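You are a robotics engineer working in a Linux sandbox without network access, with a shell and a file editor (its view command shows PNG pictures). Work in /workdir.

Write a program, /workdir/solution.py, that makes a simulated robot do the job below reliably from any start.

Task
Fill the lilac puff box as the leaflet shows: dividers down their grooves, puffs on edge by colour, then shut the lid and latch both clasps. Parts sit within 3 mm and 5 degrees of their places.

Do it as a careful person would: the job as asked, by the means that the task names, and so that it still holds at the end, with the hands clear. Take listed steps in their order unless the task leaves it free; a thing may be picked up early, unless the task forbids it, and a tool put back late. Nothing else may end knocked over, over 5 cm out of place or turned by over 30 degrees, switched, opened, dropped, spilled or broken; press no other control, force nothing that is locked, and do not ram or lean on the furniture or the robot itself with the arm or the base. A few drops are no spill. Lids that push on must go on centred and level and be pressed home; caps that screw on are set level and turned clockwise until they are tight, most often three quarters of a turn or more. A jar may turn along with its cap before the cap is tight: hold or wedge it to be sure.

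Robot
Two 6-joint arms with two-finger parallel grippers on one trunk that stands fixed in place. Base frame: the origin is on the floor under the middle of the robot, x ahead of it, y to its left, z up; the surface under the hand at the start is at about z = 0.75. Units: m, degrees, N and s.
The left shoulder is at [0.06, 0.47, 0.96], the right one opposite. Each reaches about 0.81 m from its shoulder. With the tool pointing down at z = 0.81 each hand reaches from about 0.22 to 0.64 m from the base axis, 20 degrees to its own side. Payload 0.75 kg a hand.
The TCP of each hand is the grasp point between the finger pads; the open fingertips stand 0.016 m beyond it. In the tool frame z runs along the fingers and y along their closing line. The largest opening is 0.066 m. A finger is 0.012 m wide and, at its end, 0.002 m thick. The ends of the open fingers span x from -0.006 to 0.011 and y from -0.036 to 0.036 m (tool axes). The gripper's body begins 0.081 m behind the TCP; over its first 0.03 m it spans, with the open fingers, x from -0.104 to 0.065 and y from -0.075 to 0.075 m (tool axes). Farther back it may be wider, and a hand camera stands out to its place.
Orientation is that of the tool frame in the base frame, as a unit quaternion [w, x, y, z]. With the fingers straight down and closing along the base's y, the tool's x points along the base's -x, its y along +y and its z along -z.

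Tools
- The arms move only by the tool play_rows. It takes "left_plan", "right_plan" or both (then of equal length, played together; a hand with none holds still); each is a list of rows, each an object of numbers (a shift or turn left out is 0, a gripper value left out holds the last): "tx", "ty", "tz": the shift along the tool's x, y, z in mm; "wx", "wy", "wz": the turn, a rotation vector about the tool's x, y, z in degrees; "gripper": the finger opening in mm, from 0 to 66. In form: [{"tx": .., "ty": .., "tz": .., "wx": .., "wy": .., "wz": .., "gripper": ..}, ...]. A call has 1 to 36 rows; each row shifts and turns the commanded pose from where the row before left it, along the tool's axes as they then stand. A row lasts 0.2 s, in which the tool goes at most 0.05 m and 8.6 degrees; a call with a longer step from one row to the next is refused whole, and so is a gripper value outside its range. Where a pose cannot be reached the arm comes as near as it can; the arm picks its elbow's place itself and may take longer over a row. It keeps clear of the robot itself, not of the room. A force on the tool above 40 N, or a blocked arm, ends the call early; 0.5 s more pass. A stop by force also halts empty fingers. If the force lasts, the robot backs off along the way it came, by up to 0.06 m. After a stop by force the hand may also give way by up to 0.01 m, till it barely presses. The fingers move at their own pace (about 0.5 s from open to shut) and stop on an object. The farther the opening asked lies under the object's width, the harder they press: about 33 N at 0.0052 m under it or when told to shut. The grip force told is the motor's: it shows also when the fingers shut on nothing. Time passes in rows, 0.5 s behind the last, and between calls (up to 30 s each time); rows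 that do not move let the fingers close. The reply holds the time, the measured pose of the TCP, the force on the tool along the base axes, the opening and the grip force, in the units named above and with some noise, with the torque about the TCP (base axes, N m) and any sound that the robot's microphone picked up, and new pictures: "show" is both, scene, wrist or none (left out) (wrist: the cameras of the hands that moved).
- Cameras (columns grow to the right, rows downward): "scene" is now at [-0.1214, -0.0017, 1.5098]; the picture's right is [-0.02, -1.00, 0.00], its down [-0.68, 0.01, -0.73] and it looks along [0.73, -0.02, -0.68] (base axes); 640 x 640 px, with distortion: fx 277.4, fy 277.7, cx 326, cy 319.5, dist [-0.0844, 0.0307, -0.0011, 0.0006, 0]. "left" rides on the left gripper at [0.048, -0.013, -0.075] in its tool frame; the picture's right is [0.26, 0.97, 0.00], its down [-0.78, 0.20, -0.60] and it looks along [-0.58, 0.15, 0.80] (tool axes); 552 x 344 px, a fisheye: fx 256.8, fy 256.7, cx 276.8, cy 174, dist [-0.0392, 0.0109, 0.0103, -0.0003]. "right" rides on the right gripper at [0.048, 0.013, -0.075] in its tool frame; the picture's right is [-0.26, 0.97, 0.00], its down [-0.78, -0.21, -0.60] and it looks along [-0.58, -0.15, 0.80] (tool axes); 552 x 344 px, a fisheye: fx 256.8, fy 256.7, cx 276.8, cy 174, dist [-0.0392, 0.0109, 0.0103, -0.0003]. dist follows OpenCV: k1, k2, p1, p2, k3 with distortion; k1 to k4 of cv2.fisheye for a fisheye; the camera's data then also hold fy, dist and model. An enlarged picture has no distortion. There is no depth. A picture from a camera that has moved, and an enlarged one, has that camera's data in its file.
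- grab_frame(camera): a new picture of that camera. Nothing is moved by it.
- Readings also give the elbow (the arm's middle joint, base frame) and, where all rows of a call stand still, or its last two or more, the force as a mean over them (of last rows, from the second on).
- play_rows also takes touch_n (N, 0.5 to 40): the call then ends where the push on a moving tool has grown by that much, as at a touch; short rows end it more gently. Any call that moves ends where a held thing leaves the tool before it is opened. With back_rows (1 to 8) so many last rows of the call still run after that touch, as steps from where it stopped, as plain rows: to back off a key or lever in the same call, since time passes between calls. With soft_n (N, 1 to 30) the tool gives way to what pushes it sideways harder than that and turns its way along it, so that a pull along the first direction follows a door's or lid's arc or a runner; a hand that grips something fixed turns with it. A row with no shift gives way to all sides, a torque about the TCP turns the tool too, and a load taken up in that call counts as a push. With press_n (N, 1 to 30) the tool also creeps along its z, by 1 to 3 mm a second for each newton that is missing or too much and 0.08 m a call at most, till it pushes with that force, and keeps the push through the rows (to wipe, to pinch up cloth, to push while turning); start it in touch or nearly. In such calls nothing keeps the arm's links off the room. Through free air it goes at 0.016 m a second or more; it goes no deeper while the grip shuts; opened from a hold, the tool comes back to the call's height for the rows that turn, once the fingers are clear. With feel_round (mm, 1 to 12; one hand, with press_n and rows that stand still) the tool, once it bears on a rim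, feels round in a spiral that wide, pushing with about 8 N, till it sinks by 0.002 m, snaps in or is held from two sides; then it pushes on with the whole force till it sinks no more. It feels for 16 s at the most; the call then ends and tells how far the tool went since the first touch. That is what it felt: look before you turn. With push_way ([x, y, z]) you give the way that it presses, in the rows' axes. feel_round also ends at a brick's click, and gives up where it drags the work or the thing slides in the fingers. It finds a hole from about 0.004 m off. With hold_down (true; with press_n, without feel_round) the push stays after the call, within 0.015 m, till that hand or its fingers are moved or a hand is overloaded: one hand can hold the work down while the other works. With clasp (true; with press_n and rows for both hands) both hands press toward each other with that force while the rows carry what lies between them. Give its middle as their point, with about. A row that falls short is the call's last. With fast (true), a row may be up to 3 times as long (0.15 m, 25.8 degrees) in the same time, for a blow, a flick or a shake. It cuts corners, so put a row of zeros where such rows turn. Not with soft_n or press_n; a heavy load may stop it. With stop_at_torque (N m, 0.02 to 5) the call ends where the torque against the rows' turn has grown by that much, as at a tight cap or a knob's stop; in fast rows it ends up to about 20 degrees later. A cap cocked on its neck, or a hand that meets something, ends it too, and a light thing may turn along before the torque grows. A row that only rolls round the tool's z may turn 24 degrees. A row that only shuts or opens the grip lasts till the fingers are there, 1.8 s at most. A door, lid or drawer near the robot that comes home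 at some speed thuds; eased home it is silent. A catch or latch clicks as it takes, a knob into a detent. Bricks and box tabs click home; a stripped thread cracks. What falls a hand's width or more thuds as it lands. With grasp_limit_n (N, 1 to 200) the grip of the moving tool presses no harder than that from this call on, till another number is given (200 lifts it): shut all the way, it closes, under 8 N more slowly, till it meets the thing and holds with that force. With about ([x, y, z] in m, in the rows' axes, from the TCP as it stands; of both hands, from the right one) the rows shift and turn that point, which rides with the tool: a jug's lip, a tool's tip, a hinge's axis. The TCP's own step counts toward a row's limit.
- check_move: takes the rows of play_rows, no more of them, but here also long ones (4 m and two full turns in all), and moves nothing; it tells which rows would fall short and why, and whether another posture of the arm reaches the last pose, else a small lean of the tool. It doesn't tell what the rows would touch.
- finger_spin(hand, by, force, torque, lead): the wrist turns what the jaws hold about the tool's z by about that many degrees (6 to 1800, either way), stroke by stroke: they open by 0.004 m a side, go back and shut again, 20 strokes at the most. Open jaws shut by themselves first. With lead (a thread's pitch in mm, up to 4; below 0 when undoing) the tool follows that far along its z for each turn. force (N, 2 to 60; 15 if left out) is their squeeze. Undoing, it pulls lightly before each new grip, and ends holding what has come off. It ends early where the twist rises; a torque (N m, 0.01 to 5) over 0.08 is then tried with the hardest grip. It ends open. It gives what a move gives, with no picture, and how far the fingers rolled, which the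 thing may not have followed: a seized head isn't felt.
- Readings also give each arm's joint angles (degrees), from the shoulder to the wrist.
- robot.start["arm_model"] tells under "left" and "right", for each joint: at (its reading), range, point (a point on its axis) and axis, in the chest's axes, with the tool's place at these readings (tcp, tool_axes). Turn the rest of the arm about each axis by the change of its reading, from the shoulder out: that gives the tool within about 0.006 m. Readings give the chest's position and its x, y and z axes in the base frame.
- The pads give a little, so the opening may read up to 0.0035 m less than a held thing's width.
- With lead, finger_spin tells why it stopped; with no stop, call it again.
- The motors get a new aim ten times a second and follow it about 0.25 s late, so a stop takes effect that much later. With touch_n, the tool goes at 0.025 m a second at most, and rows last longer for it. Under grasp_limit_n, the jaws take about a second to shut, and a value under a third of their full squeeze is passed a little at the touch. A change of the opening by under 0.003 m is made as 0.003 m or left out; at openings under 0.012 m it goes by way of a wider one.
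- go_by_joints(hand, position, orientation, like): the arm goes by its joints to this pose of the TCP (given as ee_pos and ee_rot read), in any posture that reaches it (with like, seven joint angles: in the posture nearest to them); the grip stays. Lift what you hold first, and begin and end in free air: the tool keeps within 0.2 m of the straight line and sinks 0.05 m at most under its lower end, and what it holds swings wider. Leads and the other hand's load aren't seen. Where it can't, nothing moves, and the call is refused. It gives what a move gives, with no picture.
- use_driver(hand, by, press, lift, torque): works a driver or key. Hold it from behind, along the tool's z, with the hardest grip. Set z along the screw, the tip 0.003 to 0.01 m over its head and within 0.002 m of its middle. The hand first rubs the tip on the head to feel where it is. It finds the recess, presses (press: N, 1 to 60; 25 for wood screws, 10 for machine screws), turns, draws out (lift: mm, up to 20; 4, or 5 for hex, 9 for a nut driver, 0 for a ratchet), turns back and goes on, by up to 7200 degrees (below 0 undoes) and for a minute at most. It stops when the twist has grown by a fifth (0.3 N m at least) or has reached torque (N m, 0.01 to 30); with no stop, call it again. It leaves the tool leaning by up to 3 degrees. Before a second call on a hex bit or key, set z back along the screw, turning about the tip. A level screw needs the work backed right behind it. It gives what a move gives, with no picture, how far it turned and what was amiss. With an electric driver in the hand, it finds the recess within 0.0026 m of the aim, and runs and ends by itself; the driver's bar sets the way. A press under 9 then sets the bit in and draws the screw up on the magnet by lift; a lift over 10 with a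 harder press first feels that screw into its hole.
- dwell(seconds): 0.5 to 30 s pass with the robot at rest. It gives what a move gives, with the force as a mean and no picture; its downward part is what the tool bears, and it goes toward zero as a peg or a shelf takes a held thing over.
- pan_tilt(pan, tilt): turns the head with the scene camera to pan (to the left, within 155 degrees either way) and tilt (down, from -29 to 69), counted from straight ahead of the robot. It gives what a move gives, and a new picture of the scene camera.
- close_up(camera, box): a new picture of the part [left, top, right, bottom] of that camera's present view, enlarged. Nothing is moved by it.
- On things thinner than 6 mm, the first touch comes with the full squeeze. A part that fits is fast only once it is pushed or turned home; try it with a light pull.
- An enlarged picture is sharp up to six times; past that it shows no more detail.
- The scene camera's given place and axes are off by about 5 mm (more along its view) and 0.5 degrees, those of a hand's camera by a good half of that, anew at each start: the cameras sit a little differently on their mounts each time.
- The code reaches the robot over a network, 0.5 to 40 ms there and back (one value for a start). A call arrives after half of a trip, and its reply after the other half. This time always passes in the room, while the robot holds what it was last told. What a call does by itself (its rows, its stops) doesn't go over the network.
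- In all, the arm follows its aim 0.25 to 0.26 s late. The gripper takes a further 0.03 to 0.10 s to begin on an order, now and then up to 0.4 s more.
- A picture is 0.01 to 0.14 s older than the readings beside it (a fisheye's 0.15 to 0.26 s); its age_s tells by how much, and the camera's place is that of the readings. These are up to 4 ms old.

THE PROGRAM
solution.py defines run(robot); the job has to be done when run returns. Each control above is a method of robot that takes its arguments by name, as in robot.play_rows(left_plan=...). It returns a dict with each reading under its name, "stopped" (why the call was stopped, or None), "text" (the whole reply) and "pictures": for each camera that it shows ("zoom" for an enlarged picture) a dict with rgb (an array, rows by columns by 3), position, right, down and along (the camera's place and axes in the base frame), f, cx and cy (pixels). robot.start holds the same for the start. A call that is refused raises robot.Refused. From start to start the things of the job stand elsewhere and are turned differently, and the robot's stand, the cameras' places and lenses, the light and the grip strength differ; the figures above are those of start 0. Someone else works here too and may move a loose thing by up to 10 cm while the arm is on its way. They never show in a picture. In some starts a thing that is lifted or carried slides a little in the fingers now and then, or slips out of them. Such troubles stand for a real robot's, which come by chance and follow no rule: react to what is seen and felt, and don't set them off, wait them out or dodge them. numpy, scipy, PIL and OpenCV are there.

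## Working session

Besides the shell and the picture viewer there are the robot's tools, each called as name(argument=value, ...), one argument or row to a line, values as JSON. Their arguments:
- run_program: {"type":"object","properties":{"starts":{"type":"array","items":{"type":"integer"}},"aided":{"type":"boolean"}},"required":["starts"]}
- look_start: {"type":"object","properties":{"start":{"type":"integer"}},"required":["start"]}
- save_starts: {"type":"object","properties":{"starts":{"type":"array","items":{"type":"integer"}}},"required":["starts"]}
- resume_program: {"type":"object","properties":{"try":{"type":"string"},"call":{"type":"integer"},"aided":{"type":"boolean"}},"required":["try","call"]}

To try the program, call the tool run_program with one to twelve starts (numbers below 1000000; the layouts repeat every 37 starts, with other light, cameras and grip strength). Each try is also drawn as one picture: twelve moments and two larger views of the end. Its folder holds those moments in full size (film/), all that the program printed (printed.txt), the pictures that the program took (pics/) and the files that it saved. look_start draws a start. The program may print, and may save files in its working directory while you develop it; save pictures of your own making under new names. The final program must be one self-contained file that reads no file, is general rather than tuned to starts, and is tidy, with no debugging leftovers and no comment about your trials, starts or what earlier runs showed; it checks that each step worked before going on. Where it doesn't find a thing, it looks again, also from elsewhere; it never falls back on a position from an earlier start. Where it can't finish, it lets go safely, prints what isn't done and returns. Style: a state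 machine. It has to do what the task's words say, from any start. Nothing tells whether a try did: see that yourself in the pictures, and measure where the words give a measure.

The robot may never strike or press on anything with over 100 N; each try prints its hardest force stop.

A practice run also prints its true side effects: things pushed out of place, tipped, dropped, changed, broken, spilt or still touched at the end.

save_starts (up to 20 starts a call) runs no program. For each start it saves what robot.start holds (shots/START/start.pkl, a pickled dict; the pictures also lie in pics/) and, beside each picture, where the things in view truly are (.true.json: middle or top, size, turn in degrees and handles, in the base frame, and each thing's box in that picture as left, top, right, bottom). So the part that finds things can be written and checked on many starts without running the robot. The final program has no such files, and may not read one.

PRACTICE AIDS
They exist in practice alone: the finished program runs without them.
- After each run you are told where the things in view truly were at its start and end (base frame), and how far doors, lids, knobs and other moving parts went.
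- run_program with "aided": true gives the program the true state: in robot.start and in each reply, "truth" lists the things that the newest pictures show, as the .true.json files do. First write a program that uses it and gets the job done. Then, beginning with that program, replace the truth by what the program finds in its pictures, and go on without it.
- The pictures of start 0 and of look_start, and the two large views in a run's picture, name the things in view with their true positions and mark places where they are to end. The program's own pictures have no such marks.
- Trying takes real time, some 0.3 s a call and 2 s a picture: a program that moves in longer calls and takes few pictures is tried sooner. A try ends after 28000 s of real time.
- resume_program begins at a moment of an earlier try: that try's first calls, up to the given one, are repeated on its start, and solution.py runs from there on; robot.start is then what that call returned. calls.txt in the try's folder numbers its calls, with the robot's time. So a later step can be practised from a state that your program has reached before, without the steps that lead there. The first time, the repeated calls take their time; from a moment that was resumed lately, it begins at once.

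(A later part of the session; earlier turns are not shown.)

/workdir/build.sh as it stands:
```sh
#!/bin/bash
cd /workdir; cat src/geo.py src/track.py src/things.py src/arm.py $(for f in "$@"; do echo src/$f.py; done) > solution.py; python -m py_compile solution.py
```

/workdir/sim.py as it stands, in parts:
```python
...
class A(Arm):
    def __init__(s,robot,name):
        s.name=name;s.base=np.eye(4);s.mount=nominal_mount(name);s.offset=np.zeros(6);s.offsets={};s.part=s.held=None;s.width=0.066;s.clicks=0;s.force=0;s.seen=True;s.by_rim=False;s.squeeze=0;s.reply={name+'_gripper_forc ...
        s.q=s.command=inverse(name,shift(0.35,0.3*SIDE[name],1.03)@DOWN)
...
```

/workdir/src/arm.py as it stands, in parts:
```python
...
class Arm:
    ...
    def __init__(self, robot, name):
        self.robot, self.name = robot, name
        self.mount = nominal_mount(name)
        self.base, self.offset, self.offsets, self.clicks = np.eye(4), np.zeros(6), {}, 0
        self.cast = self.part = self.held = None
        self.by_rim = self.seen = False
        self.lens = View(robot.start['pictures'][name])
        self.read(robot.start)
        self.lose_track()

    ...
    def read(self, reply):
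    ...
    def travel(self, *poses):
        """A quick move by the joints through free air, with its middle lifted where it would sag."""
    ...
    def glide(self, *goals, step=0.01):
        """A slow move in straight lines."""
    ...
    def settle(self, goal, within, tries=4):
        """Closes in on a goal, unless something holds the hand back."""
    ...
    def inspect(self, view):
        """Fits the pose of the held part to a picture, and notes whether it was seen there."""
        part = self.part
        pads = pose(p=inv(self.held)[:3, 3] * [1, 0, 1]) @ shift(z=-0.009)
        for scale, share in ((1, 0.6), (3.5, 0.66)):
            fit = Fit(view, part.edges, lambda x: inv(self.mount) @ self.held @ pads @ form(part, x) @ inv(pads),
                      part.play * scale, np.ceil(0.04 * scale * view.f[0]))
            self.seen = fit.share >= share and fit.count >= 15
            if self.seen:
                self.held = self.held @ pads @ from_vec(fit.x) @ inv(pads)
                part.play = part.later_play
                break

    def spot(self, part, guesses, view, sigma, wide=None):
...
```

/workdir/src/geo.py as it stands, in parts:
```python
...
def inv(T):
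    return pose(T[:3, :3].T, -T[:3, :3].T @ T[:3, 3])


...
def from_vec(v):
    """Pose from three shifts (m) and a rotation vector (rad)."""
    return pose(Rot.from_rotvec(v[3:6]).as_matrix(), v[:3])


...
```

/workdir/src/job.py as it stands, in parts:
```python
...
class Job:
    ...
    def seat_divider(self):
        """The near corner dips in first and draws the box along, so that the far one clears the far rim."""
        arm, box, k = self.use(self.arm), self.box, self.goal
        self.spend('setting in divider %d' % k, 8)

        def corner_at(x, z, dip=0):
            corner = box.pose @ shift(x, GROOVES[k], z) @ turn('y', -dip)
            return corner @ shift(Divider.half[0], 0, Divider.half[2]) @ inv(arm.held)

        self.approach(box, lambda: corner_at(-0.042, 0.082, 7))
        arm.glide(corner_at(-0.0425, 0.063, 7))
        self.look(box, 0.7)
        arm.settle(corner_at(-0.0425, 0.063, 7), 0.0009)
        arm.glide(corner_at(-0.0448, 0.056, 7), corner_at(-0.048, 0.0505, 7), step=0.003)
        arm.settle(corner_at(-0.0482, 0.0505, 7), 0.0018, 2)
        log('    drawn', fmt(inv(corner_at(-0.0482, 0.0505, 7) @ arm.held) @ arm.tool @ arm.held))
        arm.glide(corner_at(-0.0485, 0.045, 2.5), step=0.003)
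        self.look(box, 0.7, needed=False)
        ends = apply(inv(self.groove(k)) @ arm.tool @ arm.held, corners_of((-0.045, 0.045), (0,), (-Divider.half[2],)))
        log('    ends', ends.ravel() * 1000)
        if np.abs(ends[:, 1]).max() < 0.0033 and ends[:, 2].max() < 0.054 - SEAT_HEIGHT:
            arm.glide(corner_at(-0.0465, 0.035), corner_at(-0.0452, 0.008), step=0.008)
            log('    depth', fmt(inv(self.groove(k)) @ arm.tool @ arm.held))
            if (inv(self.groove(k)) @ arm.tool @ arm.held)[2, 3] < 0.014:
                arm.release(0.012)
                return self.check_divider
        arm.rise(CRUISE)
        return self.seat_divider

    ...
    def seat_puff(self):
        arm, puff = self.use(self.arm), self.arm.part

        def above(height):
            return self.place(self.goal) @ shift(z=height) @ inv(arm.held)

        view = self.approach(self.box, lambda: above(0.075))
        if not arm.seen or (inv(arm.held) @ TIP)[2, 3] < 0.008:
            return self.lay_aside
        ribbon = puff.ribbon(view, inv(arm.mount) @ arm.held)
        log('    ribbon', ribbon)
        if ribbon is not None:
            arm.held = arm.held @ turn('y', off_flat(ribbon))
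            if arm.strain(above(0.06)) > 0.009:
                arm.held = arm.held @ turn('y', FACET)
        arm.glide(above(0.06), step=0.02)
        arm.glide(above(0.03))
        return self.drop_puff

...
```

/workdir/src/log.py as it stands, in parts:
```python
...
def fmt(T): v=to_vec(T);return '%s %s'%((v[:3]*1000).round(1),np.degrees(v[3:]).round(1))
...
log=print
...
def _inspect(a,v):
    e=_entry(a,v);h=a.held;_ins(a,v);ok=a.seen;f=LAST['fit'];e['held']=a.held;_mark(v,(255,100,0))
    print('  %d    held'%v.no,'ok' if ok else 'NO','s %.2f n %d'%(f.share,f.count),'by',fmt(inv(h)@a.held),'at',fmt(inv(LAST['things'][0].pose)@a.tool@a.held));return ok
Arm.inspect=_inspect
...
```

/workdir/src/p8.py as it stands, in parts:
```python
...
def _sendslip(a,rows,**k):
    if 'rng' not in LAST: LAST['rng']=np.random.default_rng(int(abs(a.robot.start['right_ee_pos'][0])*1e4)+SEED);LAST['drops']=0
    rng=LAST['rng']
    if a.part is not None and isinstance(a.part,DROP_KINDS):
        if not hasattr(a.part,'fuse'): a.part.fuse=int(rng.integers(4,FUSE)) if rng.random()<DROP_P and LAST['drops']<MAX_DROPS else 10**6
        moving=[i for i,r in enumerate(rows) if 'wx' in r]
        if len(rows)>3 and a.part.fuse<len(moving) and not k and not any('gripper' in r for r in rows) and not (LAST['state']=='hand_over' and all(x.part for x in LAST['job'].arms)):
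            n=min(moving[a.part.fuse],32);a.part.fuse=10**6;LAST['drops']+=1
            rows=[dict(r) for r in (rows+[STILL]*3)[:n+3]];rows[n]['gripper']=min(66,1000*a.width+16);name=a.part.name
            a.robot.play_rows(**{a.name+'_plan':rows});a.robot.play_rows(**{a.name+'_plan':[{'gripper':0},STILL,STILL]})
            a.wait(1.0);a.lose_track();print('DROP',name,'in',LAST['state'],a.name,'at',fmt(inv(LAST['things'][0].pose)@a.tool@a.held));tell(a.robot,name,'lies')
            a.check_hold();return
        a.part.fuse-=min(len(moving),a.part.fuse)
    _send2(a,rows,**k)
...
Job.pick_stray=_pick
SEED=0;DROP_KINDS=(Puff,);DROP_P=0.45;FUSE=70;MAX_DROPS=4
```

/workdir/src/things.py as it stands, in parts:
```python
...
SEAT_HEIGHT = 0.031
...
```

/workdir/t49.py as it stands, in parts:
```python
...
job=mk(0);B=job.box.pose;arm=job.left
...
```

```bash
cd /workdir && grep -n "STATE\|held\|ends\|drawn\|depth\|Trouble\|stopped" runs/037_start12/out.txt | sed -n 1,60p | cut -c1-170
```

```text
1:STATE begin call 0 t 0 goal None
2:STATE survey call 0 t 0 goal None
6:STATE fetch_divider call 4 t 9 goal None
11:STATE seat_divider call 15 t 27 goal 4
13:  4    held ok s 0.99 n 91 by [ 1.4  0.1 -0. ] [ 0.1 -0.2 -0.3] at [ -3.3 -91.6 111.6] [ 0.1 -7.4 -0.6]
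15:  5    held ok s 0.98 n 95 by [-0.1  0.   0.3] [ 0. -0.  0.] at [  3.6 -85.7  93.9] [ 0.2 -7.1  0.3]
16:    drawn [ 1.7  0.2 -0.3] [-0.1 -0.2  0.2]
18:  6    held ok s 0.92 n 88 by [-0.1 -0.   0.2] [-0.   0.1  0. ] at [ -1.  -88.4  74.4] [ 0.4 -2.6  0.4]
19:    ends [-44.69  -0.47  14.4   45.22   0.15  18.5 ]
20:    depth [1.4 0.1 4.5] [-0.2  0.3  0. ]
21:STATE check_divider call 29 t 48 goal 4
24:STATE fetch_divider call 32 t 52 goal 4
27:STATE seat_divider call 40 t 63 goal 3
29:  10    held ok s 1.00 n 92 by [ 1.2  0.2 -0. ] [ 0.1 -0.3 -0.3] at [ -0.8 -43.4 112.6] [ 0.1 -6.6 -0.4]
31:  11    held ok s 1.00 n 98 by [-0.1  0.   0.2] [ 0. -0.  0.] at [  0.2 -43.4  95.2] [ 0.1 -6.8 -0.2]
32:    drawn [ 0.1  0.6 -0.5] [-0.1  0.1  0. ]
34:  12    held ok s 0.85 n 82 by [-0.2 -0.   0.3] [-0. -0. -0.] at [ -1.3 -44.2  73. ] [ 0.2 -3.4  0.4]
35:    ends [-44.66  -0.48  12.44  45.18   0.19  17.71]
36:    depth [1.2 0.5 4.2] [-0.  -0.1 -0.1]
37:STATE check_divider call 52 t 82 goal 3
40:STATE fetch_divider call 55 t 86 goal 3
43:STATE seat_divider call 64 t 97 goal 2
45:  16    held ok s 0.98 n 92 by [ 0.6  0.2 -0. ] [ 0.  -0.4 -0.2] at [  0.3  -0.5 110.5] [-0.  -7.  -0.2]
47:  17    held ok s 0.97 n 95 by [-0.   0.   0.2] [ 0.  -0.1  0. ] at [ 0.4 -0.5 96.1] [-0.3 -7.  -0.2]
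48:    drawn [1.3 2.1 0.4] [-0.   0.2  0.3]
50:  18    held ok s 0.92 n 90 by [-0.1 -0.   0.2] [-0.  0.  0.] at [-1.2  0.  73.8] [ 0.  -3.1  0.2]
51:    ends [-44.65  -0.13  13.36  45.21   0.23  18.25]
52:    depth [0.2 0.4 3.8] [ 0.2  0.1 -0.3]
53:STATE check_divider call 76 t 116 goal 2
56:STATE fetch_divider call 79 t 119 goal 2
59:STATE seat_divider call 87 t 130 goal 1
61:  22    held ok s 1.00 n 90 by [-0.8 -0.9 -0. ] [ 0.6 -0.6 -0.3] at [ -2.   41.3 113.1] [ 0.3 -7.2 -0. ]
63:  23    held ok s 1.00 n 93 by [-0.1  0.   0.1] [ 0.   0.1 -0. ] at [ 1.2 44.4 95.7] [ 0.  -7.5 -0.1]
64:    drawn [2.  0.2 2.3] [-0.1 -0.5 -0.1]
66:  24    held NO s 0.24 n 17 by [0. 0. 0.] [0. 0. 0.] at [-5.  42.7 77.5] [ 0.2 -2.8 -0.5]
67:    ends [-48.68  -0.86  17.31  41.21  -1.58  21.67]
68:    depth [ 7.2 -8.9 31.4] [-1.9 -2.5 -0.7]
69:STATE seat_divider call 100 t 151 goal 1
71:  25    held ok s 0.92 n 60 by [7.1 0.  9.6] [ -0.  -26.8   0.2] at [ -7.   51.2 118.3] [  0.6 -32.3   0.2]
73:  26    held ok s 0.92 n 56 by [0.3 0.  0.3] [ 0.  -0.5  0. ] at [-0.2 47.6 86.4] [ 1.3 -6.5 -0.1]
74:    drawn [ 1.3  0.9 -0. ] [-0.1 -0.1  0.1]
76:  27    held ok s 0.84 n 48 by [4.5 0.  3. ] [  0.  -18.4  -0. ] at [-0.3 46.7 82.8] [ -0.2 -21.   -1.1]
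77:    ends [-32.63   3.33  10.44  51.35   1.75  42.74]
78:STATE seat_divider call 114 t 171 goal 1
80:  28    held ok s 0.93 n 64 by [-1.4 -0.   0.3] [-0.   0.7  0. ] at [ -0.8  44.9 109.3] [ 0.7 -6.2 -0.2]
82:  29    held ok s 0.98 n 58 by [-0.9  0.  -0.1] [-0.   6.3  0. ] at [ 1.  44.7 94.5] [-0.4 -0.6  0.5]
83:    drawn [4.9 0.3 3.3] [-0.5 -0.6  0.4]
85:  30    held NO s 0.36 n 26 by [0. 0. 0.] [0. 0. 0.] at [10.6 42.4 78.5] [-0.9 -3.5 -1.6]
86:    ends [-32.66  -0.8   17.76  57.14  -3.31  23.27]
87:STATE seat_divider call 127 t 188 goal 1
89:  31    held NO s 0.42 n 35 by [0. 0. 0.] [0. 0. 0.] at [ -3.6  42.1 109.3] [ 0.8 -5.9 -0.8]
91:  32    held NO s 0.27 n 18 by [0. 0. 0.] [0. 0. 0.] at [-2.7 43.8 89.4] [ 0.3 -6.5 -0.5]
92:    drawn [2.3 0.3 2. ] [-0.3  0.1  0.3]
94:  33    held NO s 0.39 n 29 by [0. 0. 0.] [0. 0. 0.] at [ 2.5 44.5 71.1] [-0.2 -2.6  0.6]
95:    ends [-41.22   0.    11.12  48.68   0.91  15.23]
96:  stopped stopped in row 9 (left hand): the force on the tool passed its limit at 40 N (the readings are from after the stop); the commanded pose is now the measured o
97:Trouble: the left arm was stopped: stopped in row 9 (left hand): the force on the tool passed its limit at 40 N (the readings are from after the stop); the commanded p
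98:STATE survey call 143 t 211 goal 1
102:STATE seat_divider call 147 t 218 goal 1
105:  35    held NO s 0.28 n 23 by [0. 0. 0.] [0. 0. 0.] at [  7.4  46.5 114.7] [ 1.  -7.3  0. ]
```

```bash
cd /workdir && python - <<'E'
def sub(f,a,b,n=1):
    s=open(f).read();assert s.count(a)==n,(f,a,s.count(a));open(f,'w').write(s.replace(a,b))
J='src/job.py';A='src/arm.py'
sub(J,'''        arm.glide(corner_at(-0.0448, 0.056, 7), corner_at(-0.048, 0.0505, 7), step=0.003)
        arm.settle(corner_at(-0.0482, 0.0505, 7), 0.0018, 2)
        log('    drawn', fmt(inv(corner_at(-0.0482, 0.0505, 7) @ arm.held) @ arm.tool @ arm.held))
        arm.glide(corner_at(-0.0485, 0.045, 2.5), step=0.003)
''','''        arm.glide(corner_at(-0.0448, 0.056, 7), corner_at(-0.0492, 0.0505, 7), step=0.003)
        arm.settle(corner_at(-0.0494, 0.0505, 7), 0.0018, 2)
        log('    drawn', fmt(inv(corner_at(-0.0494, 0.0505, 7) @ arm.held) @ arm.tool @ arm.held))
        arm.glide(corner_at(-0.0494, 0.045, 2.5), step=0.003)
''')
sub(J,"        if np.abs(ends[:, 1]).max() < 0.0033 and ends[:, 2].max() < 0.054 - SEAT_HEIGHT:\n","        if arm.trust > 0.38 and np.all(np.abs(ends[:, :2]) < (0.0477, 0.0033)) and ends[:, 2].max() < 0.054 - SEAT_HEIGHT:\n")
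sub(J,"if not arm.seen or","if arm.trust < 1 or")
sub(A,"        self.by_rim = self.seen = False\n","        self.by_rim, self.trust = False, 0.0\n")
sub(A,'''        """Fits the pose of the held part to a picture, and notes whether it was seen there."""
        part = self.part
''','''        """Fits the pose of the held part to a picture; trust is then 1, or else the share of it that showed as expected."""
        part, self.trust = self.part, 0.0
''')
sub(A,'''            self.seen = fit.share >= share and fit.count >= 15
            if self.seen:
                self.held = self.held @ pads @ from_vec(fit.x) @ inv(pads)
                part.play = part.later_play
                break
''','''            self.trust = self.trust or fit.share * min(fit.count / 16, 1)
            if fit.share >= share and fit.count >= 15:
                self.held = self.held @ pads @ from_vec(fit.x) @ inv(pads)
                part.play, self.trust = part.later_play, 1.0
                break
''')
sub('src/log.py',"ok=a.seen;","ok=a.trust==1;")
sub('src/log.py',"'ok' if ok else 'NO','s %.2f n %d'%(f.share,f.count),'by'","'ok' if ok else 'NO %.2f'%a.trust,'s %.2f n %d'%(f.share,f.count),'by'")
sub('sim.py',"s.seen=True;","s.trust=1;")
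s=open('src/p8.py').read()
s=s.replace("a.part.fuse=int(rng.integers(4,FUSE))","a.part.fuse=int(rng.integers(2,FUSE))").replace("    if a.part is not None and isinstance(a.part,DROP_KINDS):","    if a.part is not None and isinstance(a.part,DROP_KINDS) and LAST['state'] in DROP_STATES:")
s=s.replace("SEED=0;DROP_KINDS=(Puff,);DROP_P=0.45;FUSE=70;MAX_DROPS=4","SEED=1;DROP_KINDS=(Puff,);DROP_P=0.4;FUSE=20;MAX_DROPS=4;DROP_STATES=('seat_puff',)")
open('src/p8.py','w').write(s)
E
./build.sh job log p8 && python sim.py 3 0 | head
```

```text
Traceback (most recent call last):
  File "/workdir/sim.py", line 67, in <module>
    for i in map(int,sys.argv[2:] or range(37)): one(i,float(sys.argv[1])/1000)
                                                 ~~~^^^^^^^^^^^^^^^^^^^^^^^^^^^
  File "/workdir/sim.py", line 59, in one
    try: st=st()
            ~~^^
  File "<string>", line 328, in seat_divider
  File "<string>", line 108, in spend
Stuck: setting in divider 4 has failed 8 times
```

run_program(
  starts=[3,9,12,17,20,26],
  aided=true,
)

```text
start 3: the program ran to its end; ended at 1372 s after 968 calls; force stops 0; side effects: none; picture: runs/038_start3/film.png
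truly, at the start (base frame, m): lilac puff box middle [0.416, 0.036, 0.779], turned -102.0 degrees; divider middle [0.476, 0.408, 0.785], turned -83.0 degrees; divider middle [0.481, 0.37, 0.785], turned -83.0 degrees; divider middle [0.485, 0.332, 0.785], turned -83.0 degrees; divider middle [0.49, 0.295, 0.785], turned -83.0 degrees; divider middle [0.495, 0.257, 0.785], turned -83.0 degrees; brown cushion puff middle [0.417, -0.184, 0.785], turned -15.0 degrees; brown cushion puff middle [0.455, -0.356, 0.785], turned -15.0 degrees; purple cushion puff middle [0.313, -0.265, 0.785], turned -15.0 degrees; purple cushion puff middle [0.481, -0.255, 0.785], turned -15.0 degrees; pink cushion puff middle [0.378, -0.335, 0.785], turned -15.0 degrees; pink cushion puff middle [0.34, -0.164, 0.785], turned -15.0 degrees; yellow cushion puff middle [0.404, -0.235, 0.785], turned -15.0 degrees; yellow cushion puff middle [0.468, -0.305, 0.785], turned -15.0 degrees; green cushion puff middle [0.327, -0.214, 0.785], turned -15.0 degrees; green cushion puff middle [0.391, -0.285, 0.785], turned -15.0 degrees
truly, at the end (base frame, m): lilac puff box middle [0.375, 0.036, 0.779], turned -102.0 degrees; divider middle [0.396, 0.121, 0.781], turned -102.0 degrees; divider middle [0.387, 0.078, 0.781], turned -102.0 degrees; divider middle [0.379, 0.035, 0.781], turned -102.0 degrees; divider middle [0.369, -0.008, 0.781], turned -102.0 degrees; divider middle [0.36, -0.051, 0.781], turned -102.0 degrees; brown cushion puff middle [0.397, 0.135, 0.781], turned -13.0 degrees; brown cushion puff middle [0.401, 0.152, 0.781], turned -12.0 degrees; purple cushion puff middle [0.39, 0.092, 0.781], turned -11.0 degrees; purple cushion puff middle [0.392, 0.109, 0.781], turned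 -12.0 degrees; pink cushion puff middle [0.384, 0.066, 0.781], turned -12.0 degrees; pink cushion puff middle [0.38, 0.047, 0.781], turned -12.0 degrees; yellow cushion puff middle [0.376, 0.021, 0.781], turned -12.0 degrees; yellow cushion puff middle [0.372, 0.006, 0.781], turned -12.0 degrees; green cushion puff middle [0.366, -0.021, 0.781], turned -12.0 degrees; green cushion puff middle [0.363, -0.038, 0.781], turned -12.0 degrees
DROP brown puff in seat_puff left at [-15.5  88.  115.7] [-2.3  3.   7. ]
Trouble: the brown puff has left the fingers
Trouble: the brown puff has left the fingers
DROP purple puff in seat_puff left at [-1.8 74.5 90. ] [-0.   0.2  0.2]
Trouble: the purple puff has left the fingers
DROP pink puff in seat_puff left at [-17.8  13.3 129.7] [-3.4  6.9 12.1]
Trouble: the pink puff has left the fingers
DROP pink puff in seat_puff left at [ -3.1  30.2 104.8] [ 0.2  0.3 -0.4]
Trouble: the pink puff has left the fingers
Done: the box is filled, shut and latched.
Done score: n 15 worst P6 1.9 D2 1.6 P1 1.3 yaw 1

start 9: the program ran to its end; ended at 604 s after 385 calls; force stops 0; side effects: pb brown puff1 on the floor; picture: runs/038_start9/film.png
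truly, at the start (base frame, m): lilac puff box middle [0.45, -0.009, 0.779], turned -71.0 degrees; divider middle [0.53, 0.383, 0.785], turned -118.0 degrees; divider middle [0.512, 0.349, 0.785], turned -118.0 degrees; divider middle [0.495, 0.316, 0.785], turned -118.0 degrees; divider middle [0.477, 0.282, 0.785], turned -118.0 degrees; divider middle [0.459, 0.248, 0.785], turned -118.0 degrees; brown cushion puff middle [0.436, -0.238, 0.785], turned 7.0 degrees; brown cushion puff middle [0.534, -0.384, 0.785], turned 7.0 degrees; purple cushion puff middle [0.369, -0.351, 0.785], turned 7.0 degrees; purple cushion puff middle [0.522, -0.28, 0.785], turned 7.0 degrees; pink cushion puff middle [0.455, -0.393, 0.785], turned 7.0 degrees; pink cushion puff middle [0.357, -0.248, 0.785], turned 7.0 degrees; yellow cushion puff middle [0.442, -0.29, 0.785], turned 7.0 degrees; yellow cushion puff middle [0.528, -0.332, 0.785], turned 7.0 degrees; green cushion puff middle [0.363, -0.3, 0.785], turned 7.0 degrees; green cushion puff middle [0.449, -0.342, 0.785], turned 7.0 degrees
truly, at the end (base frame, m): lilac puff box middle [0.44, -0.012, 0.779], turned -71.0 degrees; divider middle [0.415, 0.072, 0.781], turned -71.0 degrees; divider middle [0.429, 0.03, 0.781], turned -71.0 degrees; divider middle [0.443, -0.012, 0.781], turned -71.0 degrees; divider middle [0.457, -0.053, 0.781], turned -71.0 degrees; divider middle [0.471, -0.095, 0.781], turned -71.0 degrees; brown cushion puff middle [0.41, 0.083, 0.781], turned 19.0 degrees; brown cushion puff middle [0.3, -0.004, 0.008], turned 85.0 degrees; purple cushion puff middle [0.369, -0.351, 0.785], turned 7.0 degrees; purple cushion puff middle [0.522, -0.28, 0.785], turned 7.0 degrees; pink cushion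 puff middle [0.455, -0.393, 0.785], turned 7.0 degrees; pink cushion puff middle [0.357, -0.248, 0.785], turned 7.0 degrees; yellow cushion puff middle [0.442, -0.29, 0.785], turned 7.0 degrees; yellow cushion puff middle [0.528, -0.332, 0.785], turned 7.0 degrees; green cushion puff middle [0.363, -0.3, 0.785], turned 7.0 degrees; green cushion puff middle [0.449, -0.342, 0.785], turned 7.0 degrees
DROP brown puff in seat_puff left at [ -3.5 118.  104.8] [ 0.2  0.3 -0.2]
Trouble: the brown puff has left the fingers
Giving up: seeking a brown puff has failed 7 times
Not done: 12 puffs to set in place, 1 lid to shut, 2 clasps to latch
Done score: n 15 worst P1 785.8 P3 397.6 P5 394.4 yaw 24

start 12: the program ran to its end; ended at 1515 s after 1047 calls; force stops 0; side effects: none; picture: runs/038_start12/film.png
truly, at the start (base frame, m): lilac puff box middle [0.406, 0.113, 0.779], turned -91.0 degrees; divider middle [0.328, 0.476, 0.785], turned -56.0 degrees; divider middle [0.349, 0.445, 0.785], turned -56.0 degrees; divider middle [0.37, 0.413, 0.785], turned -56.0 degrees; divider middle [0.391, 0.381, 0.785], turned -56.0 degrees; divider middle [0.412, 0.35, 0.785], turned -56.0 degrees; brown cushion puff middle [0.427, -0.08, 0.785], turned -1.0 degrees; brown cushion puff middle [0.504, -0.238, 0.785], turned -1.0 degrees; purple cushion puff middle [0.345, -0.182, 0.785], turned -1.0 degrees; purple cushion puff middle [0.506, -0.134, 0.785], turned -1.0 degrees; pink cushion puff middle [0.424, -0.236, 0.785], turned -1.0 degrees; pink cushion puff middle [0.347, -0.078, 0.785], turned -1.0 degrees; yellow cushion puff middle [0.426, -0.132, 0.785], turned -1.0 degrees; yellow cushion puff middle [0.505, -0.186, 0.785], turned -1.0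 degrees; green cushion puff middle [0.346, -0.13, 0.785], turned -1.0 degrees; green cushion puff middle [0.425, -0.184, 0.785], turned -1.0 degrees
truly, at the end (base frame, m): lilac puff box middle [0.417, 0.106, 0.779], turned -95.0 degrees; divider middle [0.426, 0.192, 0.781], turned -95.0 degrees; divider middle [0.423, 0.149, 0.781], turned -95.0 degrees; divider middle [0.419, 0.106, 0.781], turned -95.0 degrees; divider middle [0.416, 0.062, 0.781], turned -95.0 degrees; divider middle [0.412, 0.018, 0.781], turned -95.0 degrees; brown cushion puff middle [0.428, 0.206, 0.781], turned -5.0 degrees; brown cushion puff middle [0.429, 0.223, 0.781], turned -5.0 degrees; purple cushion puff middle [0.424, 0.162, 0.781], turned -5.0 degrees; purple cushion puff middle [0.427, 0.18, 0.781], turned -5.0 degrees; pink cushion puff middle [0.422, 0.136, 0.781], turned -5.0 degrees; pink cushion puff middle [0.421, 0.117, 0.781], turned -5.0 degrees; yellow cushion puff middle [0.416, 0.075, 0.781], turned -5.0 degrees; yellow cushion puff middle [0.418, 0.091, 0.781], turned -5.0 degrees; green cushion puff middle [0.413, 0.031, 0.781], turned -5.0 degrees; green cushion puff middle [0.415, 0.047, 0.781], turned -5.0 degrees
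DROP pink puff in seat_puff left at [-0.8 31.2 89.9] [ 0.2 -0.2 -0.2]
Trouble: the pink puff has left the fingers
DROP yellow puff in seat_puff left at [ -1.4 -12.8  60.7] [0.  0.2 0.2]
Trouble: the yellow puff has left the fingers
DROP blue puff in seat_puff right at [ -56.4 -143.5  191.6] [-0.   5.9  0.1]
Trouble: the blue puff has left the fingers
Trouble: the blue puff leaves the fingers no room
Trouble: the blue puff leaves the fingers no room
DROP blue puff in seat_puff right at [  -0.6 -121.7   71.1] [-0.6  0.4 -0.2]
Trouble: the blue puff has left the fingers
Done: the box is filled, shut and latched.
Done score: n 15 worst P5 1.9 P2 1.9 P8 1.7 yaw 0

start 17: the program ran to its end; ended at 1241 s after 908 calls; force stops 0; side effects: none; picture: runs/038_start17/film.png
truly, at the start (base frame, m): lilac puff box middle [0.432, 0.078, 0.779], turned -89.0 degrees; divider middle [0.503, 0.449, 0.785], turned -82.0 degrees; divider middle [0.508, 0.411, 0.785], turned -82.0 degrees; divider middle [0.514, 0.374, 0.785], turned -82.0 degrees; divider middle [0.519, 0.336, 0.785], turned -82.0 degrees; divider middle [0.524, 0.298, 0.785], turned -82.0 degrees; brown cushion puff middle [0.509, -0.133, 0.785], turned 6.0 degrees; brown cushion puff middle [0.604, -0.28, 0.785], turned 6.0 degrees; purple cushion puff middle [0.44, -0.245, 0.785], turned 6.0 degrees; purple cushion puff middle [0.594, -0.177, 0.785], turned 6.0 degrees; pink cushion puff middle [0.524, -0.288, 0.785], turned 6.0 degrees; pink cushion puff middle [0.429, -0.141, 0.785], turned 6.0 degrees; yellow cushion puff middle [0.514, -0.185, 0.785], turned 6.0 degrees; yellow cushion puff middle [0.599, -0.228, 0.785], turned 6.0 degrees; green cushion puff middle [0.434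, -0.193, 0.785], turned 6.0 degrees; green cushion puff middle [0.519, -0.237, 0.785], turned 6.0 degrees
truly, at the end (base frame, m): lilac puff box middle [0.445, 0.068, 0.779], turned -93.0 degrees; divider middle [0.451, 0.155, 0.781], turned -93.0 degrees; divider middle [0.449, 0.112, 0.781], turned -93.0 degrees; divider middle [0.448, 0.067, 0.781], turned -93.0 degrees; divider middle [0.444, 0.024, 0.781], turned -93.0 degrees; divider middle [0.443, -0.019, 0.781], turned -93.0 degrees; brown cushion puff middle [0.452, 0.168, 0.781], turned -3.0 degrees; brown cushion puff middle [0.453, 0.186, 0.781], turned -4.0 degrees; purple cushion puff middle [0.45, 0.123, 0.781], turned -3.0 degrees; purple cushion puff middle [0.452, 0.144, 0.781], turned -3.0 degrees; pink cushion puff middle [0.45, 0.098, 0.781], turned -3.0 degrees; pink cushion puff middle [0.449, 0.081, 0.781], turned -3.0 degrees; yellow cushion puff middle [0.446, 0.038, 0.781], turned -3.0 degrees; yellow cushion puff middle [0.447, 0.054, 0.781], turned -3.0 degrees; green cushion puff middle [0.444, 0.011, 0.781], turned -3.0 degrees; green cushion puff middle [0.443, -0.007, 0.781], turned -2.0 degrees
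DROP purple puff in seat_puff left at [-1.9 56.4 59.9] [0.3 0.1 0.1]
Trouble: the purple puff has left the fingers
DROP pink puff in seat_puff left at [-1.6 13.4 59.9] [ 0.2 -0.1 -0.1]
Trouble: the pink puff has left the fingers
DROP pink puff in seat_puff left at [-0.9 31.3 60.1] [0.1 0.  0.1]
Trouble: the pink puff has left the fingers
DROP blue puff in seat_puff right at [  29.3 -200.8  112.9] [-0.8  2.2  2.3]
Trouble: the blue puff has left the fingers
Done: the box is filled, shut and latched.
Done score: n 15 worst P3 2.0 P2 2.0 P4 1.6 yaw 1

start 20: the program ran to its end; ended at 1011 s after 720 calls; force stops 0; side effects: none; picture: runs/038_start20/film.png
truly, at the start (base frame, m): lilac puff box middle [0.405, 0.067, 0.779], turned -90.0 degrees; divider middle [0.464, 0.465, 0.785], turned -89.0 degrees; divider middle [0.464, 0.427, 0.785], turned -89.0 degrees; divider middle [0.464, 0.389, 0.785], turned -89.0 degrees; divider middle [0.465, 0.351, 0.785], turned -89.0 degrees; divider middle [0.465, 0.313, 0.785], turned -89.0 degrees; brown cushion puff middle [0.41, -0.149, 0.785], turned 10.0 degrees; brown cushion puff middle [0.516, -0.289, 0.785], turned 10.0 degrees; purple cushion puff middle [0.349, -0.265, 0.785], turned 10.0 degrees; purple cushion puff middle [0.498, -0.186, 0.785], turned 10.0 degrees; pink cushion puff middle [0.437, -0.302, 0.785], turned 10.0 degrees; pink cushion puff middle [0.332, -0.162, 0.785], turned 10.0 degrees; yellow cushion puff middle [0.419, -0.2, 0.785], turned 10.0 degrees; yellow cushion puff middle [0.507, -0.237, 0.785], turned 10.0 degrees; green cushion puff middle [0.34, -0.213, 0.785], turned 10.0 degrees; green cushion puff middle [0.428, -0.251, 0.785], turned 10.0 degrees
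truly, at the end (base frame, m): lilac puff box middle [0.413, 0.06, 0.779], turned -93.0 degrees; divider middle [0.421, 0.147, 0.781], turned -93.0 degrees; divider middle [0.418, 0.103, 0.781], turned -93.0 degrees; divider middle [0.416, 0.059, 0.781], turned -93.0 degrees; divider middle [0.413, 0.016, 0.781], turned -93.0 degrees; divider middle [0.412, -0.027, 0.781], turned -93.0 degrees; brown cushion puff middle [0.421, 0.16, 0.781], turned -3.0 degrees; brown cushion puff middle [0.421, 0.177, 0.781], turned -3.0 degrees; purple cushion puff middle [0.419, 0.116, 0.781], turned -4.0 degrees; purple cushion puff middle [0.42, 0.133, 0.781], turned -4.0 degrees; pink cushion puff middle [0.417, 0.091, 0.781], turned -3.0 degrees; pink cushion puff middle [0.418, 0.072, 0.781], turned -3.0 degrees; yellow cushion puff middle [0.414, 0.028, 0.781], turned -3.0 degrees; yellow cushion puff middle [0.414, 0.046, 0.781], turned -3.0 degrees; green cushion puff middle [0.414, 0.003, 0.781], turned -2.0 degrees; green cushion puff middle [0.412, -0.015, 0.781], turned -3.0 degrees
DROP purple puff in seat_puff left at [-1.7 57.9 59.8] [ 0.2 -0.2 -0.1]
Trouble: the purple puff has left the fingers
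DROP purple puff in seat_puff left at [-1.6 73.9 59.1] [ 0.2 -0.  -0.1]
Trouble: the purple puff has left the fingers
Done: the box is filled, shut and latched.
Done score: n 15 worst P5 2.1 D4 1.7 P8 1.7 yaw 1

start 26: the program ran to its end; ended at 1352 s after 937 calls; force stops 8, the hardest at 46 N; side effects: none; picture: runs/038_start26/film.png
truly, at the start (base frame, m): lilac puff box middle [0.352, -0.03, 0.779], turned -76.0 degrees; divider middle [0.432, 0.37, 0.785], turned -88.0 degrees; divider middle [0.433, 0.332, 0.785], turned -88.0 degrees; divider middle [0.434, 0.294, 0.785], turned -88.0 degrees; divider middle [0.435, 0.256, 0.785], turned -88.0 degrees; divider middle [0.436, 0.218, 0.785], turned -88.0 degrees; brown cushion puff middle [0.353, -0.267, 0.785], turned 21.0 degrees; brown cushion puff middle [0.483, -0.385, 0.785], turned 21.0 degrees; purple cushion puff middle [0.315, -0.393, 0.785], turned 21.0 degrees; purple cushion puff middle [0.446, -0.287, 0.785], turned 21.0 degrees; pink cushion puff middle [0.408, -0.413, 0.785], turned 21.0 degrees; pink cushion puff middle [0.278, -0.295, 0.785], turned 21.0 degrees; yellow cushion puff middle [0.371, -0.316, 0.785], turned 21.0 degrees; yellow cushion puff middle [0.465, -0.336, 0.785], turned 21.0 degrees; green cushion puff middle [0.297, -0.344, 0.785], turned 21.0 degrees; green cushion puff middle [0.39, -0.364, 0.785], turned 21.0 degrees
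truly, at the end (base frame, m): lilac puff box middle [0.358, -0.018, 0.779], turned -72.0 degrees; divider middle [0.332, 0.066, 0.781], turned -71.0 degrees; divider middle [0.346, 0.025, 0.781], turned -71.0 degrees; divider middle [0.36, -0.016, 0.781], turned -72.0 degrees; divider middle [0.374, -0.058, 0.781], turned -72.0 degrees; divider middle [0.387, -0.1, 0.781], turned -72.0 degrees; brown cushion puff middle [0.322, 0.094, 0.781], turned 19.0 degrees; brown cushion puff middle [0.326, 0.078, 0.781], turned -160.0 degrees; purple cushion puff middle [0.336, 0.055, 0.781], turned 19.0 degrees; purple cushion puff middle [0.342, 0.038, 0.781], turned 19.0 degrees; pink cushion puff middle [0.357, -0.003, 0.781], turned 19.0 degrees; pink cushion puff middle [0.351, 0.013, 0.781], turned 19.0 degrees; yellow cushion puff middle [0.365, -0.029, 0.781], turned 20.0 degrees; yellow cushion puff middle [0.37, -0.047, 0.781], turned 19.0 degrees; green cushion puff middle [0.38, -0.07, 0.781], turned 19.0 degrees; green cushion puff middle [0.384, -0.086, 0.781], turned 19.0 degrees
DROP brown puff in seat_puff right at [  1.7 115.6  90.7] [-0.1 -0.3 -0.4]
Trouble: the brown puff has left the fingers
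DROP brown puff in seat_puff right at [  93.2 -163.9  114.1] [-0.7  3.5  4.5]
Trouble: the brown puff has left the fingers
Trouble: the left arm was stopped: stopped in row 6 (left hand): the force on the tool passed its limit at 43 N (the readings are from after the stop) (hand on the other arm); the commanded pose is now the measured one
Trouble: the left arm was stopped: stopped in row 4 (left hand): the force on the tool passed its limit at 44 N (the readings are from after the stop) (hand on the other arm); the commanded pose is now the measured one
Trouble: the brown puff has left the fingers
Trouble: the left arm was stopped: stopped in row 11 (left hand): the force on the tool passed its limit at 40 N (the readings are from after the stop) (hand on the other arm); the commanded pose is now the measured one
Trouble: the left arm was stopped: stopped in row 10 (left hand): the force on the tool passed its limit at 40 N (the readings are from after the stop) (hand on the other arm); the commanded pose is now the measured one
Trouble: the left arm was stopped: stopped in row 9 (left hand): the force on the tool passed its limit at 40 N (the readings are from after the stop) (hand on the other arm); the commanded pose is now the measured one
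Trouble: the left arm was stopped: stopped in row 9 (left hand): the force on the tool passed its limit at 42 N (the readings are from after the stop) (hand on the other arm); the commanded pose is now the measured one
Trouble: the left arm was stopped: stopped in row 9 (left hand): the force on the tool passed its limit at 45 N (the readings are from after the stop) (hand on the other arm); the commanded pose is now the measured one
Trouble: the left arm was stopped: stopped in row 9 (left hand): the force on the tool passed its limit at 46 N (the readings are from after the stop) (hand on the other arm); the commanded pose is now the measured one
DROP brown puff in seat_puff right at [ -1.  100.3  89.2] [-0.2  0.2  0.1]
Trouble: the brown puff has left the fingers
DROP yellow puff in seat_puff right at [   5.2 -121.9  111.5] [-1.5  2.4  3. ]
Trouble: the yellow puff has left the fingers
Done: the box is filled, shut and latched.
Done score: n 15 worst P8 2.4 P1 2.2 P9 2.0 yaw 2
```

```bash
cd /workdir; cat > rec.sh <<'E'
#!/bin/bash
# recovery digest of a run
grep -n "DROP\|lies\|Trouble\|stray \|grip \|before\|after\|reached\|width\|scan\|Giving\|STATE \(hand_over\|lay_aside\|lift_mis\)\|heard thud\|EXC" runs/$1/out.txt | awk -v a=${2:-0} -v b=${3:-99999} -F: '$1>=a && $1<=b' | cut -c1-${4:-150}
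E
chmod +x rec.sh; ./rec.sh 038_start9 | head -40; echo; ./rec.sh 038_start3 | head -60
```

```text
143:STATE hand_over call 250 t 388 goal 1
163:STATE lift_misplaced call 282 t 433 goal 1
180:STATE hand_over call 311 t 473 goal 0
186:  heard thud, thud, thud
187:DROP brown puff in seat_puff left at [ -3.5 118.  104.8] [ 0.2  0.3 -0.2]
188:    lies brown puff [((-1, 101, 31), -1, 90), ((-134, 57, -742), 65, 180)]
189:Trouble: the brown puff has left the fingers
191:STATE find_stray call 332 t 507 goal 0
194:    stray False False
195:STATE scan_table call 335 t 511 goal 0
196:    scan []
197:STATE find_stray call 339 t 520 goal 0
200:    stray False False
201:STATE scan_table call 342 t 525 goal 0
202:    scan []
203:STATE find_stray call 345 t 531 goal 0
206:    stray False False
207:STATE scan_table call 348 t 537 goal 0
208:    scan []
209:STATE find_stray call 351 t 543 goal 0
212:    stray False False
213:STATE scan_table call 354 t 550 goal 0
214:    scan []
215:STATE find_stray call 357 t 556 goal 0
218:    stray False False
219:STATE scan_table call 360 t 562 goal 0
220:    scan []
221:STATE find_stray call 363 t 569 goal 0
224:    stray False False
225:STATE scan_table call 366 t 574 goal 0
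226:    scan []
227:STATE find_stray call 369 t 580 goal 0
230:    stray False False
231:STATE scan_table call 372 t 586 goal 0
232:    scan []
233:STATE find_stray call 375 t 592 goal 0
236:    stray False False
237:STATE scan_table call 378 t 597 goal 0
238:Giving up: seeking a brown puff has failed 7 times

120:STATE hand_over call 183 t 280 goal 1
126:  heard thud
127:DROP brown puff in seat_puff left at [-15.5  88.  115.7] [-2.3  3.   7. ]
128:    lies brown puff [((-19, 15, 29), -66, 60), ((119, -385, 35), -4, 90)]
129:Trouble: the brown puff has left the fingers
131:STATE find_stray call 204 t 313 goal 1
134:    stray [-15.5  19.2  28.5] [-18.6 -45.8 170.9] [ 0.02 -0.87 -0.5 ]
137:    stray [-15.5  19.8  28.6] [28.6 10.3  5.8] [-0.05  0.87  0.48]
138:    before brown puff [((-17, 20, 29), -66, 60), ((117, -381, 35), -4, 90)]
139:STATE pick_stray call 211 t 321 goal 1
140:    grip 6.2 63.8 [-21.9  21.5  27.3] [  7.5   3.9 -87.6] entry [  0.     0.59 -13.8 ]
143:    stray [-15.5  19.8  28.7] [28.1 10.3  5.8] [-0.05  0.88  0.48]
144:    reached [-0.2  0.3 -1. ] [0.  0.  0.1]
145:    width 0.0481
146:Trouble: the brown puff has left the fingers
148:STATE find_stray call 223 t 350 goal 1
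151:    stray [-43.9  27.   31. ] [ -22.2   -0.4 -177.7] [ 0.02 -1.    0.  ]
154:    stray [-45.3  28.1  31. ] [   3.7   -0.2 -178.8] [ 0.02 -1.    0.  ]
155:    before brown puff [((-47, 27, 31), 180, 90), ((116, -383, 35), -4, 90)]
156:STATE pick_stray call 230 t 360 goal 1
157:    grip 3.5 21.6 [-57.   28.2  45.4] [  0.2 -39.1   1.1] entry [0. 0. 0.]
160:    stray False False
161:    reached [-0.7 -5.2 -3.9] [ 0.8 -0.3  0.8]
162:    width 0.0097
163:    after brown puff [((-79, 29, 73), 185, 86), ((116, -383, 35), -4, 90)]
179:STATE lift_misplaced call 260 t 407 goal 1
196:STATE lift_misplaced call 285 t 434 goal 1
213:STATE lift_misplaced call 313 t 466 goal 1
230:STATE hand_over call 338 t 498 goal 0
254:STATE hand_over call 375 t 554 goal 3
278:STATE hand_over call 419 t 618 goal 2
287:DROP purple puff in seat_puff left at [-1.8 74.5 90. ] [-0.   0.2  0.2]
288:    lies purple puff [((-1, 57, 30), -1, 90), ((-1, 73, 30), -1, 90)]
289:Trouble: the purple puff has left the fingers
291:STATE find_stray call 442 t 653 goal 2
294:    stray [ 0.6 73.4 31. ] [-1.   0.2 -0. ] [ 0.    1.   -0.02]
297:    stray [ 0.7 73.5 31. ] [  2.9   0.7 179.9] [-0.   -1.    0.01]
314:STATE hand_over call 463 t 682 goal 5
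320:  heard thud
321:DROP pink puff in seat_puff left at [-17.8  13.3 129.7] [-3.4  6.9 12.1]
322:    lies pink puff [((53, -385, 35), -9, 90), ((19, 26, 31), -171, 72)]
323:Trouble: the pink puff has left the fingers
325:STATE find_stray call 484 t 714 goal 5
328:    stray [20.  28.  30.1] [  46.3  -26.7 -169.2] [-0.04 -0.95  0.3 ]
331:    stray [19.5 27.6 30.1] [ 58.8  23.4 159.5] [-0.04 -0.95  0.3 ]
332:    before pink puff [((54, -383, 35), -9, 90), ((21, 27, 31), -171, 72)]
333:STATE pick_stray call 491 t 722 goal 5
334:    grip 11.1 56.6 [13.4 26.6 28.4] [-10.  -13.9  92. ] entry [  0.    -3.37 -14.05]
337:    stray [19.9 30.1 28.8] [ 55.   34.4 151. ] [-0.11 -0.88  0.47]
338:    grip 20.5 59.3 [15.1 28.8 26.3] [ -4.2 -13.9  89.2] entry [  0.    -1.74 -10.79]
341:    stray [20.  29.6 29.6] [ 57.1  29.  156.1] [-0.07 -0.92  0.38]
342:    reached [ 3.5  0.  -3.6] [ 0.   0.3 -0.1]
343:    width 0.0458
345:    after pink puff [((54, -383, 35), -9, 90), ((0, 26, 125), -171, 72)]
346:STATE hand_over call 509 t 755 goal 5
363:STATE hand_over call 529 t 790 goal 5
381:STATE lift_misplaced call 555 t 831 goal 5
399:STATE lift_misplaced call 579 t 858 goal 0
421:STATE lift_misplaced call 612 t 895 goal 2
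440:STATE hand_over call 637 t 928 goal 4
```

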